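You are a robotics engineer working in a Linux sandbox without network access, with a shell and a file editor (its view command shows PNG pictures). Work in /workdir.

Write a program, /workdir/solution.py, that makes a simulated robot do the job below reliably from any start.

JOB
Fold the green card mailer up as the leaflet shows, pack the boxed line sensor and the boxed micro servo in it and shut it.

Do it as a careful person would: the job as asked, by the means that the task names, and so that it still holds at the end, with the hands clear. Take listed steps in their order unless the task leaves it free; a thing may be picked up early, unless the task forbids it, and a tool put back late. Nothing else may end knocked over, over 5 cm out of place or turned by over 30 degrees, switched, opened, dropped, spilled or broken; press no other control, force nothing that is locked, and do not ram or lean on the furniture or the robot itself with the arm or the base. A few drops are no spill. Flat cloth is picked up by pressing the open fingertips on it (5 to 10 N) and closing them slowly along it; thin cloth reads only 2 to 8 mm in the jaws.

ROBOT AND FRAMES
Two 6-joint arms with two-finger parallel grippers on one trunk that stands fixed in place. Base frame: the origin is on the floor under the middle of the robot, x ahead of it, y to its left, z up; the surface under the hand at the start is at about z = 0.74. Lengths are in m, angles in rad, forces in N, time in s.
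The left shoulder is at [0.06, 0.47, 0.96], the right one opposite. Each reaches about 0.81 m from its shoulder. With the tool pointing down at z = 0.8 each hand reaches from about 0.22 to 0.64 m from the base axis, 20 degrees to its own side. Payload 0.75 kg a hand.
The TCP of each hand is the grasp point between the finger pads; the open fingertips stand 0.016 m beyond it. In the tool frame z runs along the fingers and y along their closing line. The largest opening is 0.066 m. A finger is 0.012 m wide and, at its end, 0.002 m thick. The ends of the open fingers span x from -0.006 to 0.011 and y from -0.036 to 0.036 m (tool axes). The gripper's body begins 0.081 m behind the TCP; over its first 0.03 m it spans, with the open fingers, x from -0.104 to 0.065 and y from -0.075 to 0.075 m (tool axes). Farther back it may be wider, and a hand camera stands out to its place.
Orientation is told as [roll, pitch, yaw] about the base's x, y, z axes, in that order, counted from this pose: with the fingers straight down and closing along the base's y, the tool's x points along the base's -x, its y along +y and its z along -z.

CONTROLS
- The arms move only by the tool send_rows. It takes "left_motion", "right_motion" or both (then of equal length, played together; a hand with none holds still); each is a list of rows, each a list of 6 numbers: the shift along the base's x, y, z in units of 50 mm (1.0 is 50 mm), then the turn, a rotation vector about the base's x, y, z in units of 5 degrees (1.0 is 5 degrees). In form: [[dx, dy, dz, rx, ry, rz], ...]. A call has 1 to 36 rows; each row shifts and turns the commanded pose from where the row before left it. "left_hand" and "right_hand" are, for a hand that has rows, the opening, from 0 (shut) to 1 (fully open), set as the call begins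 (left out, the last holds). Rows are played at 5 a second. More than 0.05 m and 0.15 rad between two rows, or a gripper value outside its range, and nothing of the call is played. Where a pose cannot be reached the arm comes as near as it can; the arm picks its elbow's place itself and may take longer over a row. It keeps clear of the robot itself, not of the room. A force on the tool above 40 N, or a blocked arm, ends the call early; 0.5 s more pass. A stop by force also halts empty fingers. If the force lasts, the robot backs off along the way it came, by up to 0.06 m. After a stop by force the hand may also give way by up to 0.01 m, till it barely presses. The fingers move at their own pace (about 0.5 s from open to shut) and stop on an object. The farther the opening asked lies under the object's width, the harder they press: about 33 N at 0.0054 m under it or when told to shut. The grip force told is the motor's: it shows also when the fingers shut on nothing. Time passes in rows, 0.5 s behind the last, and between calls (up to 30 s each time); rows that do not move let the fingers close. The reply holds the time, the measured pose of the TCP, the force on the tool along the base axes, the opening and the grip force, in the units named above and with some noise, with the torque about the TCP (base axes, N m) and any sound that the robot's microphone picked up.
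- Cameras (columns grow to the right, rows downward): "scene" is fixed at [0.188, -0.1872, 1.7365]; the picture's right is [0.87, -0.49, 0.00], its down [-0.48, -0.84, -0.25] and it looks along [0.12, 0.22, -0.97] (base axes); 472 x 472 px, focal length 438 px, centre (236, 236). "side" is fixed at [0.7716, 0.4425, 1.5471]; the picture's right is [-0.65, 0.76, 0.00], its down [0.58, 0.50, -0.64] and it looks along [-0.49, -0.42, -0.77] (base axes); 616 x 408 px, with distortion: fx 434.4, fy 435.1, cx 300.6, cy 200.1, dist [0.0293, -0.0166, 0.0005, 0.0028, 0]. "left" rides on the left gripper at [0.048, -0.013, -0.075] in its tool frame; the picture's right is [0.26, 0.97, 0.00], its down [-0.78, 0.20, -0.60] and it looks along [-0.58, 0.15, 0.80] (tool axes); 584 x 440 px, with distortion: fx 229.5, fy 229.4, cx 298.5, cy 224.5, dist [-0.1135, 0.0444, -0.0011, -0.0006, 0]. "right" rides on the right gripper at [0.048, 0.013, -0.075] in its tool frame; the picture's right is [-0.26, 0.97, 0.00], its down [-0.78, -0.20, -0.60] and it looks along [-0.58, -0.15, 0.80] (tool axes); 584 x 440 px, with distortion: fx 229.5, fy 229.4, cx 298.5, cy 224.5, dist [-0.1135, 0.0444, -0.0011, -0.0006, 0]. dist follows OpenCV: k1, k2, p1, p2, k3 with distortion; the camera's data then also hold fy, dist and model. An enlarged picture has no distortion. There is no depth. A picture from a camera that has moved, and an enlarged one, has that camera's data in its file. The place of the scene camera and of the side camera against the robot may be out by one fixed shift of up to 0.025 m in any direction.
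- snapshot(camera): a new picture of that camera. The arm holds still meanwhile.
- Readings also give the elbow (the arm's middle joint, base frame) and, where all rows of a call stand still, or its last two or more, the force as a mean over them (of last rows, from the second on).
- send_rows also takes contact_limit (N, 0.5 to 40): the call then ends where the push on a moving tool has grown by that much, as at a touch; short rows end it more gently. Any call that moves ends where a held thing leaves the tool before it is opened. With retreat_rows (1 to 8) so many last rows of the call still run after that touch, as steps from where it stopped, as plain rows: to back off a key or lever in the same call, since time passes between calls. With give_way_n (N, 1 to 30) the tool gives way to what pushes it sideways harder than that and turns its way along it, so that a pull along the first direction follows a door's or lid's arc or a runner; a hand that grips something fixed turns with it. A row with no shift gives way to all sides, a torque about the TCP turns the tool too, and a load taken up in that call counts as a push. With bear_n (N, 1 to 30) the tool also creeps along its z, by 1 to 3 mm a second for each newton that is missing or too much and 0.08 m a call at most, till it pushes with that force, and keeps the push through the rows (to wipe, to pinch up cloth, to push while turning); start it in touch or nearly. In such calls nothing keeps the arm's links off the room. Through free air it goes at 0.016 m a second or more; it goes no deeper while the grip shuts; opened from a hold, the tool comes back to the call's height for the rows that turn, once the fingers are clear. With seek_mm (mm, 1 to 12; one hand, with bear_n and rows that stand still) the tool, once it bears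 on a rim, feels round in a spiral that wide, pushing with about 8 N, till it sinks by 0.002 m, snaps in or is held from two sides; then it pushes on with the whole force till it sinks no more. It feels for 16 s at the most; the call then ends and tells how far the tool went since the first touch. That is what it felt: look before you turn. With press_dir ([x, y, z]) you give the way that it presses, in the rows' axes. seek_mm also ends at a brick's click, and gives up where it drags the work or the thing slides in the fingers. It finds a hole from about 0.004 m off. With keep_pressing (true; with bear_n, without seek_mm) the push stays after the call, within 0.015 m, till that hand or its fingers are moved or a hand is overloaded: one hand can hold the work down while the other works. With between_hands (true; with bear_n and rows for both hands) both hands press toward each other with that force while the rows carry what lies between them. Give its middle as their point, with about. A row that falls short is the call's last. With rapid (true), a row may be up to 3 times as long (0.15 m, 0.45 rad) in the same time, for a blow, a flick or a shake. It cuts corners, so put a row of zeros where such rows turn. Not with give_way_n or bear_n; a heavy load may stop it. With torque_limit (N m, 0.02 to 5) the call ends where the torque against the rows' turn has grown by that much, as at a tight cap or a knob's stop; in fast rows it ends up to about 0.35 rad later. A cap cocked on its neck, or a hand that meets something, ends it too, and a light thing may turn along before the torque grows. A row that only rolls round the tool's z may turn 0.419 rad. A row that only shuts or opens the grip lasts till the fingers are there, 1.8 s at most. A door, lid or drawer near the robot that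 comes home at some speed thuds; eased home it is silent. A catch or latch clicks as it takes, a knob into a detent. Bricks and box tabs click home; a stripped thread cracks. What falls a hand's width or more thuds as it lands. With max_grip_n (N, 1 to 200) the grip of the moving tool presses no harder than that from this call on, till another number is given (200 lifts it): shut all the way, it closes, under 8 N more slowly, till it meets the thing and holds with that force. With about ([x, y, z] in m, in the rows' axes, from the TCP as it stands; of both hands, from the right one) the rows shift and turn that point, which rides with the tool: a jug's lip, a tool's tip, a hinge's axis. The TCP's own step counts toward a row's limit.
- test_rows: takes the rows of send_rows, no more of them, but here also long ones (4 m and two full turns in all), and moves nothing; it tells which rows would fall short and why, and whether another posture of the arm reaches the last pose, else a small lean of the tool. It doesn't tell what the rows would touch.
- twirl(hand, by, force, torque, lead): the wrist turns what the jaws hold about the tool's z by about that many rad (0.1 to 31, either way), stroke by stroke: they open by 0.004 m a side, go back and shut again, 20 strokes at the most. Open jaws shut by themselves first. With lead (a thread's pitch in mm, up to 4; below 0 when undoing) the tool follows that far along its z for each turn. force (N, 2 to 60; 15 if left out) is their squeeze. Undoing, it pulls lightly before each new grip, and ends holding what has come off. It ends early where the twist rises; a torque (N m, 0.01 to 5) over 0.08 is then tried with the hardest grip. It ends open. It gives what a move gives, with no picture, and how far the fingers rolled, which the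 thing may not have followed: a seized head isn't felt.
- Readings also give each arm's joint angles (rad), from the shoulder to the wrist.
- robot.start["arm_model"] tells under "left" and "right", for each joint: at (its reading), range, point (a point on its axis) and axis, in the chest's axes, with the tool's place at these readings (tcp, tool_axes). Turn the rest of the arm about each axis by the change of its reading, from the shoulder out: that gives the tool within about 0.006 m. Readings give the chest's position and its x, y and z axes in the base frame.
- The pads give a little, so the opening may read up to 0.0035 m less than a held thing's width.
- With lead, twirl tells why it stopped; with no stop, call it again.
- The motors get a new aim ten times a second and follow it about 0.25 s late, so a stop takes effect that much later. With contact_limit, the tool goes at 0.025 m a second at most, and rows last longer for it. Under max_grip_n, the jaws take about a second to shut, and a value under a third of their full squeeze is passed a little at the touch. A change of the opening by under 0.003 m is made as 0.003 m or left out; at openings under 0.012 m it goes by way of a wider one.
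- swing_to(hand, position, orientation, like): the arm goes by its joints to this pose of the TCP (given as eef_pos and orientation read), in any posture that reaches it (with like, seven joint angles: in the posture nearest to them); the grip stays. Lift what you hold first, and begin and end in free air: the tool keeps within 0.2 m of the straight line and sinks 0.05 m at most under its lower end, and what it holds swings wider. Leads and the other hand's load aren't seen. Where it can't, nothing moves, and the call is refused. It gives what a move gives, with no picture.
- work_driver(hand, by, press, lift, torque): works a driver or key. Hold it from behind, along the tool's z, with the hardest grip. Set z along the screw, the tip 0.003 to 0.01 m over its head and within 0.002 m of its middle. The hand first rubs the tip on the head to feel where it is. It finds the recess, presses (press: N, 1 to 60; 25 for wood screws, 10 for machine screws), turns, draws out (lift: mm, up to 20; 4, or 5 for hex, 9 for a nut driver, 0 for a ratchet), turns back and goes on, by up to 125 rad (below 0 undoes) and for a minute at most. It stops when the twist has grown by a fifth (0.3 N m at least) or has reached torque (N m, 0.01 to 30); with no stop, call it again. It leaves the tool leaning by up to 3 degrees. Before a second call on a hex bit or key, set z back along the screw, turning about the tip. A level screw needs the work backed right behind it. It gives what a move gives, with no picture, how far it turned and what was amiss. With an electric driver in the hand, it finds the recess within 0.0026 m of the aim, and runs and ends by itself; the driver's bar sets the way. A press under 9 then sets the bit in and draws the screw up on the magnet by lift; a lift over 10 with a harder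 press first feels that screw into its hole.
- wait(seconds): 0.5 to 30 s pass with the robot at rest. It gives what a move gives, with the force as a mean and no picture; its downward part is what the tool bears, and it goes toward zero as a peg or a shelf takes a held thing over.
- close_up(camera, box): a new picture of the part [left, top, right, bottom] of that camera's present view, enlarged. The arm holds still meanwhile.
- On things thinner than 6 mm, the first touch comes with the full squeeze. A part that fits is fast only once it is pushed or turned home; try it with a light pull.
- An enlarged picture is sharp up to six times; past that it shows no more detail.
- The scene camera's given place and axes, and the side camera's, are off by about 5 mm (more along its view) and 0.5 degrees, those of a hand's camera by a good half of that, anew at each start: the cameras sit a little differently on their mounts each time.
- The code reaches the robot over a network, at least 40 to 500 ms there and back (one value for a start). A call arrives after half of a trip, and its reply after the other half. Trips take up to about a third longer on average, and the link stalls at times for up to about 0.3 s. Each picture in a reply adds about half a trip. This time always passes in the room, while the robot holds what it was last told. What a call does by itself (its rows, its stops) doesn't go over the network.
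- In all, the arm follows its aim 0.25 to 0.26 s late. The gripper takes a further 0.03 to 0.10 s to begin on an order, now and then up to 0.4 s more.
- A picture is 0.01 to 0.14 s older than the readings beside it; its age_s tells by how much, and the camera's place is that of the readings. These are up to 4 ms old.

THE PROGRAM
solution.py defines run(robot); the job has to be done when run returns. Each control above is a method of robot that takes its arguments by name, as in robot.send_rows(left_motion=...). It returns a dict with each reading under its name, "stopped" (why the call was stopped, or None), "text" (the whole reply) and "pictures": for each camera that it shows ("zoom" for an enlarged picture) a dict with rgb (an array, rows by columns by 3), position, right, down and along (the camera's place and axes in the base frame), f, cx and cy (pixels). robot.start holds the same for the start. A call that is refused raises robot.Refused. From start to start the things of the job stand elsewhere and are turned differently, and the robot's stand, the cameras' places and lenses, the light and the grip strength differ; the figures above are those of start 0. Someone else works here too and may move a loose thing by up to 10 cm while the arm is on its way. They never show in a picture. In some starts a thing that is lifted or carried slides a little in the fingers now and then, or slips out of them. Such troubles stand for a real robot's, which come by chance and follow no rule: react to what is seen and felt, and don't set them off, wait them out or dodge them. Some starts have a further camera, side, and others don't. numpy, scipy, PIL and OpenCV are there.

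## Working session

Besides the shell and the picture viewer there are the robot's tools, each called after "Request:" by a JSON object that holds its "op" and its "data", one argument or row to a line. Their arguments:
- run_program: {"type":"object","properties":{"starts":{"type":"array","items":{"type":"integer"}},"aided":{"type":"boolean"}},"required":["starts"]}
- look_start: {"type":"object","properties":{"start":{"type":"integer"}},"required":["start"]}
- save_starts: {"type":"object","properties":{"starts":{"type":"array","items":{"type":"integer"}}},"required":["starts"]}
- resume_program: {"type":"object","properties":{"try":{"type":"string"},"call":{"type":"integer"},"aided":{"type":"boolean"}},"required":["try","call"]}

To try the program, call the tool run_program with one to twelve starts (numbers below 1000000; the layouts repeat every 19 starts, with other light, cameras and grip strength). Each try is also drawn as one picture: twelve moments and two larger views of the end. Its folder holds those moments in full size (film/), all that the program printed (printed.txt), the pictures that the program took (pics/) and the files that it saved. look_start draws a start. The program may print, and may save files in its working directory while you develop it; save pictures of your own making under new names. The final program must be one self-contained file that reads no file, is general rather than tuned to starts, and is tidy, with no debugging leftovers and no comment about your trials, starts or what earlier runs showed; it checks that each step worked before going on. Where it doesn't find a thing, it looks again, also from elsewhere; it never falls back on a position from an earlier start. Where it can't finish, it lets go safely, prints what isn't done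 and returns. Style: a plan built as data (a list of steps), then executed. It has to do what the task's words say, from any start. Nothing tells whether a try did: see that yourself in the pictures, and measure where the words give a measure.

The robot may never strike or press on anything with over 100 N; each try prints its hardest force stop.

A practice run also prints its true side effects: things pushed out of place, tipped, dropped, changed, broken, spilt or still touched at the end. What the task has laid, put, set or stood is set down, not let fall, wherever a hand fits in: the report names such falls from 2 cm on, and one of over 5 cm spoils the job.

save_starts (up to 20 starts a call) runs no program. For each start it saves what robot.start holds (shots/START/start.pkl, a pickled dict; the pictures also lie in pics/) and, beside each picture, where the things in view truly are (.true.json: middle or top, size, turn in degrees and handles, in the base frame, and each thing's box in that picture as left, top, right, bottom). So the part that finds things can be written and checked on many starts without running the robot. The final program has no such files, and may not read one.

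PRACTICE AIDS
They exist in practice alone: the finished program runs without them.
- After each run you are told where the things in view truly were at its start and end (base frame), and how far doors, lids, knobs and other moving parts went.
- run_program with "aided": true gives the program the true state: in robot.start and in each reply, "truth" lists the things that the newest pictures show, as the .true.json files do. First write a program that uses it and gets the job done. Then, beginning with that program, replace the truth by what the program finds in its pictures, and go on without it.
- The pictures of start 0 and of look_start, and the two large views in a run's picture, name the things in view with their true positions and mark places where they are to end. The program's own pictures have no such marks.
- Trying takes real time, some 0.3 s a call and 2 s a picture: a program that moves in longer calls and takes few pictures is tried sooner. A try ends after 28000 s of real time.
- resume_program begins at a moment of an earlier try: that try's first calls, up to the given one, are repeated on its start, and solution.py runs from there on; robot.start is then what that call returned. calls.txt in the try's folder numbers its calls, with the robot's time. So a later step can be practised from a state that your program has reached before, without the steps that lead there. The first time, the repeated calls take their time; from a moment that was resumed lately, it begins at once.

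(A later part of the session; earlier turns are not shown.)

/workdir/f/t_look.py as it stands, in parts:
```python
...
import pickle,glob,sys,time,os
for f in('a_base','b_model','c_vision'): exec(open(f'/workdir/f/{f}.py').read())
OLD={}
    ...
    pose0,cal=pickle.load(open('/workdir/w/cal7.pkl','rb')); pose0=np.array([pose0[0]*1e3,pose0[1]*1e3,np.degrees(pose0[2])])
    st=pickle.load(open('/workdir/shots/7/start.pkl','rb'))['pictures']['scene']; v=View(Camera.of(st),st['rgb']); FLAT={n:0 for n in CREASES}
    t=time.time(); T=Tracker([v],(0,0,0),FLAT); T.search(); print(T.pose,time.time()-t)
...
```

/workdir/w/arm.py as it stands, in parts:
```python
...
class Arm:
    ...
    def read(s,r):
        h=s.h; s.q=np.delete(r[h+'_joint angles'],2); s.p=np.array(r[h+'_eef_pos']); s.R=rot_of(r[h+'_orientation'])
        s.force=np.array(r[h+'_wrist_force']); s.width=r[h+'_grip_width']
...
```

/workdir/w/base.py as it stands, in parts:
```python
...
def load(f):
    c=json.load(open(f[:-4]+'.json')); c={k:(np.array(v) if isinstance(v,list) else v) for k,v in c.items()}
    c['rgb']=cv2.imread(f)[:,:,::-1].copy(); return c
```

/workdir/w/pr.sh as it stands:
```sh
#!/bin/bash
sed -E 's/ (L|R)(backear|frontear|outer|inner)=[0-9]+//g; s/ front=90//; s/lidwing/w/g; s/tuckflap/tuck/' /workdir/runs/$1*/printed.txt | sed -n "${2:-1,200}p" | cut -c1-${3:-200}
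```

View /tmp/m.png

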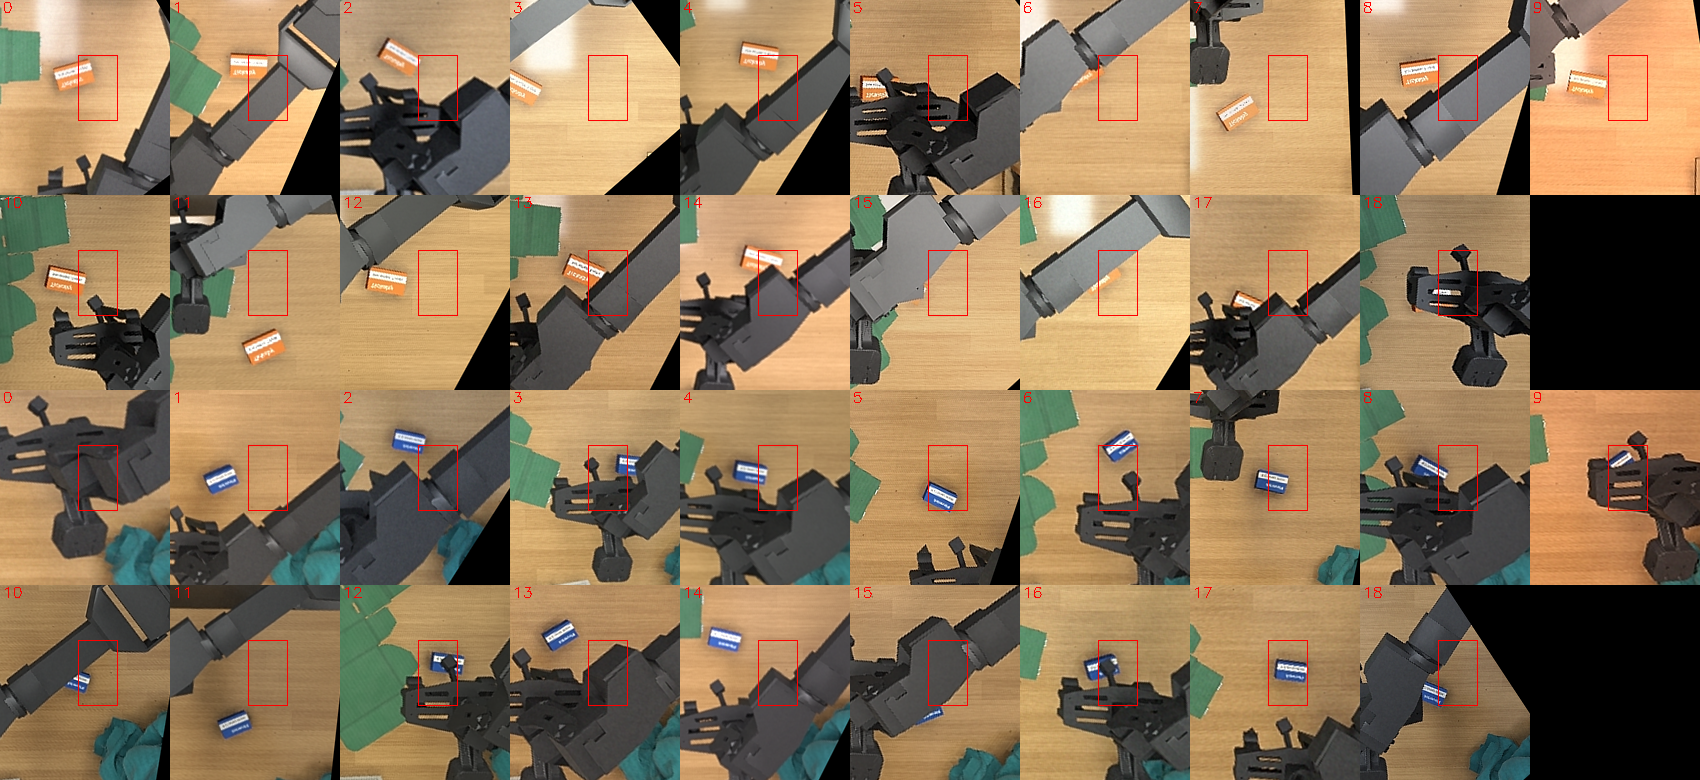

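```bash
cd /workdir; cat > /tmp/a.py <<'E'
import pickle,glob,json
for f in('a_base','b_model','c_vision'): exec(open(f'/workdir/f/{f}.py').read())
ims=[]
for s in range(19):
    st=pickle.load(open(f'shots/{s}/start.pkl','rb'))
    for cam in('right','left','scene'):
        for t in json.load(open(glob.glob(f'shots/{s}/pics/*{cam}.true.json')[0]))['things']:
            if 'sensor' in t['name'] and (cam!='scene' or s in(0,3,9,14,16)):
                im=st['pictures'][cam]['rgb']; l,tp,r,b=t['box']; cx,cy=(l+r)//2,(tp+b)//2
                rgb=cv2.GaussianBlur(im.astype(np.float32),(0,0),1)+8; R,G,B=cv2.split(rgb); warm=(R>1.05*G)&(R>100)&(G>B)
                f1=np.log(R/G); f2=np.log(R/B); m1,m2=np.median(f1[warm]),np.median(f2[warm])
                o=[im[:,:,::-1]]+[cv2.cvtColor(np.uint8(np.clip(x*255,0,255)),cv2.COLOR_GRAY2BGR) for x in((f1-m1)/.4,(f2-m2)/.8)]
                o=[cv2.getRectSubPix(np.ascontiguousarray(x),(120,100),(cx,cy)) for x in o]; cv2.putText(o[0],f'{s}{cam[0]}',(2,12),0,.5,(0,0,255)); ims.append(np.hstack(o))
while len(ims)%4: ims.append(ims[0]*0)
cv2.imwrite('/tmp/m.png',np.vstack([np.hstack(ims[i:i+4]) for i in range(0,len(ims),4)]))
E
python3 /tmp/a.py
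```

```text
Traceback (most recent call last):
  File "/tmp/a.py", line 9, in <module>
    im=st['pictures'][cam]['rgb']; l,tp,r,b=t['box']; cx,cy=(l+r)//2,(tp+b)//2
                                            ~^^^^^^^
KeyError: 'box'
```

View /tmp/m.png

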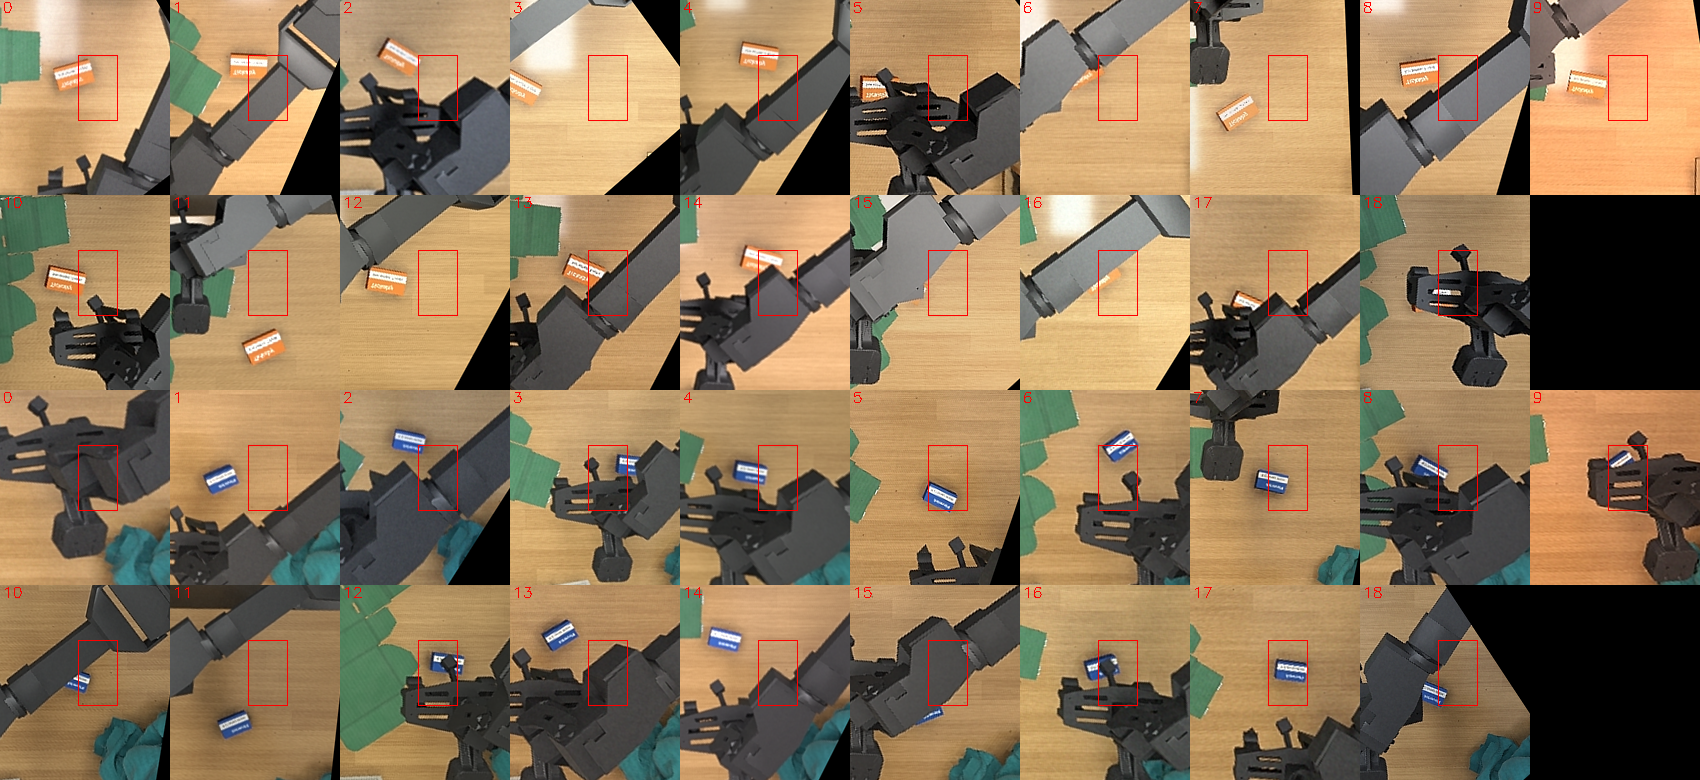

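```bash
cd /workdir; sed -i "s/if 'sensor' in t\['name'\] and/if 'box' in t and 'sensor' in t['name'] and/" /tmp/a.py; python3 /tmp/a.py && python3 -c "
import cv2; im=cv2.imread('/tmp/m.png'); print(im.shape); cv2.imwrite('/tmp/m2.png',im)"
```

```text
(800, 1440, 3)
```

View /tmp/m2.png

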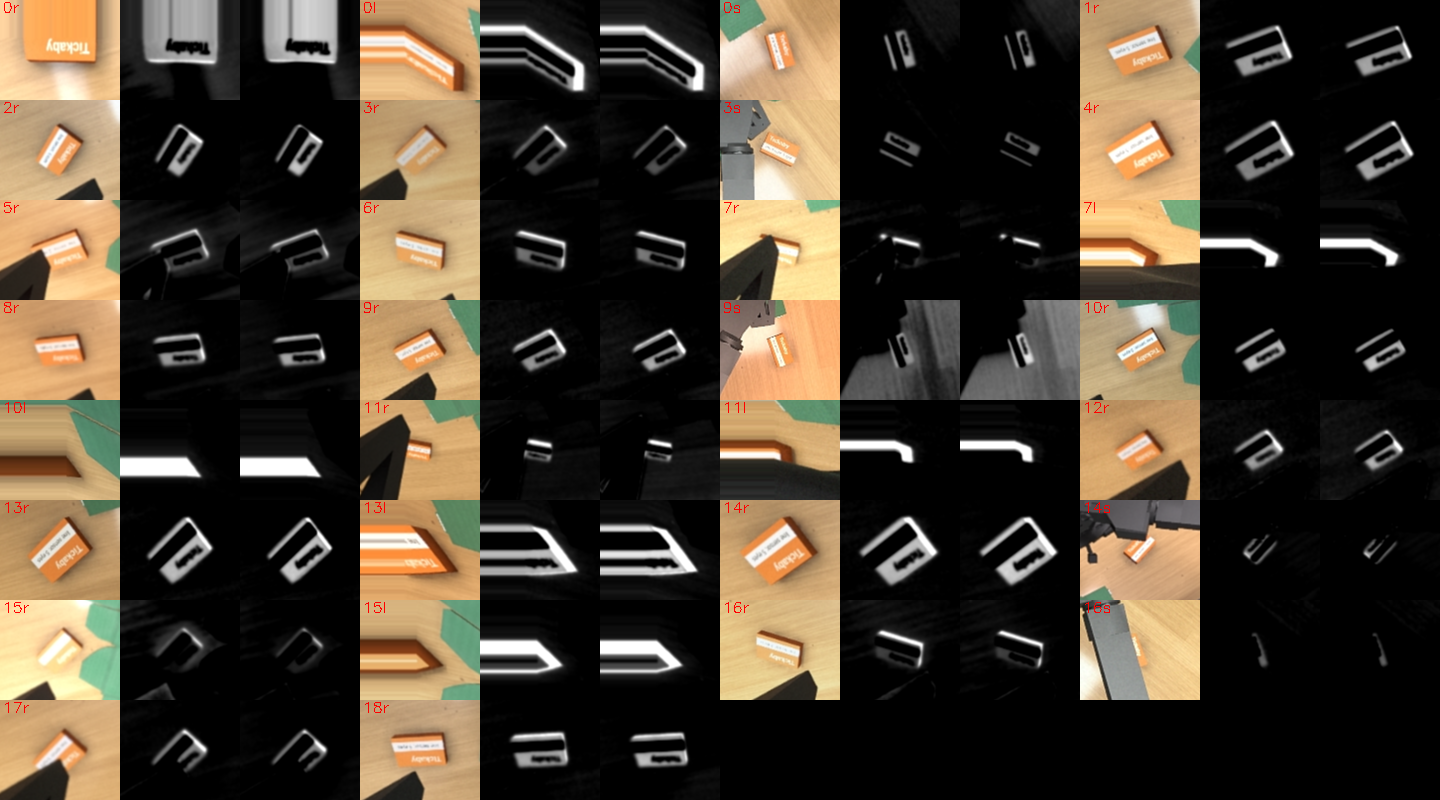

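```bash
cd /workdir; w/pr.sh 043 '31,56' 150 | sed -E 's/(Ltop|Rtop)=[0-9]+ ?//g'; sed -n 1,16p runs/037_start7/printed.txt | cut -c1-150
```

```text
slip stopped in row 10 (left hand):
t85 l[62.1 -1.1 166.1]e[0 -1 0]F[-3 4 2] M[379 19 741]-94/0 Lw=89 Rw=90 back=87 lid=1 tuck=80
slip stopped in row 3 (left hand): 
out l[39.9 -1.0 222.7]e[3 -1 -0]F[2 -2 -2] M[380 20 741]-94/0 Lw=89 Rw=90 back=87 lid=-1 tuck=40
t105 l[51.1 -0.9 163.4]e[2 -1 7]F[0 1 7] M[380 20 741]-94/0 Lw=89 Rw=90 back=87 lid=7 tuck=95
t116 l[37.4 -0.9 154.2]e[3 -1 8]F[4 -1 5] M[380 20 741]-94/0 Lw=89 Rw=90 back=87 lid=10 tuck=110
phi70 l[14.2 -2.7 138.9]e[-1 -3 6]F[4 -3 4] M[380 20 741]-94/0 Lw=89 Rw=90 back=89 lid=16 tuck=113
slip stopped in row 3 (left hand): 
phi55 l[1.0 -3.1 123.9]e[1 -3 5]F[2 -4 5] M[380 20 741]-94/0 Lw=89 Rw=90 back=90 lid=28 tuck=119
phi40 l[-9.2 -2.3 105.9]e[4 -2 5]F[-0 -3 4] M[380 20 741]-94/0 Lw=89 Rw=90 back=90 lid=42 tuck=124
phi30 l[-12.9 -1.4 93.1]e[6 -1 5]F[-1 -2 4] M[380 20 741]-94/0 Lw=89 Rw=90 back=90 lid=50 tuck=128
phi20 l[-16.1 -1.1 81.0]e[6 -1 6]F[-2 -1 5] M[380 20 741]-94/0 Lw=89 Rw=90 back=90 lid=60 tuck=129
let l[-29.0 1.8 86.5]e[7 2 3]F[1 0 1] M[380 20 741]-94/0 Lw=89 Rw=90 back=91 lid=64 tuck=105
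press l[-41.4 3.0 60.3]e[5 3 -3]F[2 -2 3] M[380 21 741]-94/0 Lw=89 Rw=90 front=89 lid=91 tuck=89
held M[380 21 741]-93/0 Lw=89 Rw=90 front=89 lid=91 tuck=88
up l[-47.2 17.6 129.3]e[3 -2 -1]F[3 -4 -2] M[380 21 741]-93/0 Lw=89 Rw=90 back=91 front=89 lid=91 tuck=88
up r[6.7 -117.6 111.6]e[7 2 2]F[3 1 -3] M[380 21 741]-94/0 Lw=89 Rw=90 front=89 lid=91 tuck=88
held M[380 21 741]-94/0 Lw=89 Rw=90 front=89 lid=91 tuck=88
park l[-37.4 297.1 201.1]e[3 -3 1]F[3 -1 -0] r[-35.0 -295.1 204.5]e[5 5 5]F[3 2 0] M[380 21 741]-94/0 Lw=89 Rw=90 lid=91
arc l[182.6 47.7 59.7]e[7 6 7]F[-2 6 9] r[175.1 -55.5 4.9]e[1 -11 -0]F[3 2 20] M[357 10 742]-93/0 Llidwing=82
in l[179.7 102.6 20.5]e[-0 -1 1]F[-1 1 0] r[-75.9 3.1 6.3]e[0 3 1]F[-1 -0 25] M[358 11 741]-93/0 Llidwing=40
0.0017
f25 l[137.4 106.3 132.2]e[-0 -1 -0]F[5 -3 -3] M[352 11 765]-93/26 Llidwing=26 Louter=2 Router=2 back=8 front=26 lid=3
f68 l[4.4 114.4 216.3]e[7 6 -12]F[6 -1 -12] M[329 18 786]-89/54 Llidwing=15 Louter=1 Router=3 back=29 front=54 lid=-2
f30 l[130.4 110.7 138.8]e[-1 3 -4]F[-4 2 -0] M[350 13 767]-92/27 Llidwing=26 Louter=2 Router=2 back=11 front=27 lid=-1
f0 l[175.3 104.5 32.3]e[-2 -2 -1]F[-5 1 3] r[-18.0 -37.4 16.3]e[0 3 2]F[-1 -1 1] M[357 7 744]-92/3 Llidwing=31 Router=1 back=9 front=25
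b55 l[122.9 108.3 106.6]e[4 -0 -3]F[4 -2 -8] M[357 7 742]-92/0 Llidwing=20 Router=1 back=50 front=25 lid=5
b105 l[7.6 110.4 117.9]e[1 1 -0]F[6 1 -6] M[355 8 741]-91/0 Llidwing=11 Louter=1 Router=1 back=105 front=25 lid=4
held M[354 9 741]-90/0 Llidwing=-19 Louter=1 back=106 front=25 lid=4
ret l[114.7 110.8 110.3]e[-1 1 -1]F[-3 1 2] M[353 9 741]-90/0 Llidwing=4 back=59 front=25
over l[125.4 63.4 77.9]e[-1 -2 0]F[-6 3 2] r[1.9 -181.0 5.9]e[2 1 1]F[-2 -1 20] M[352 6 742]-90/0 Llidwing=4 back=54
p125 l[-3.8 45.6 89.2]e[4 1 3]F[3 -4 -1] M[352 6 742]-90/0 Llidwing=5 back=124 lid=4
p150 l[17.3 45.7 34.9]e[7 1 6]F[6 6 19] M[352 6 741]-90/0 Lbackear=-10 Llidwing=5 Rbackear=-10 back=142 lid=1
held M[352 6 741]-90/0 Lbackear=-39 Llidwing=5 Rbackear=-39 back=152 lid=1
held M[351 6 741]-89/0 Lbackear=-62 Llidwing=5 Rbackear=-63 back=158 lid=1
```

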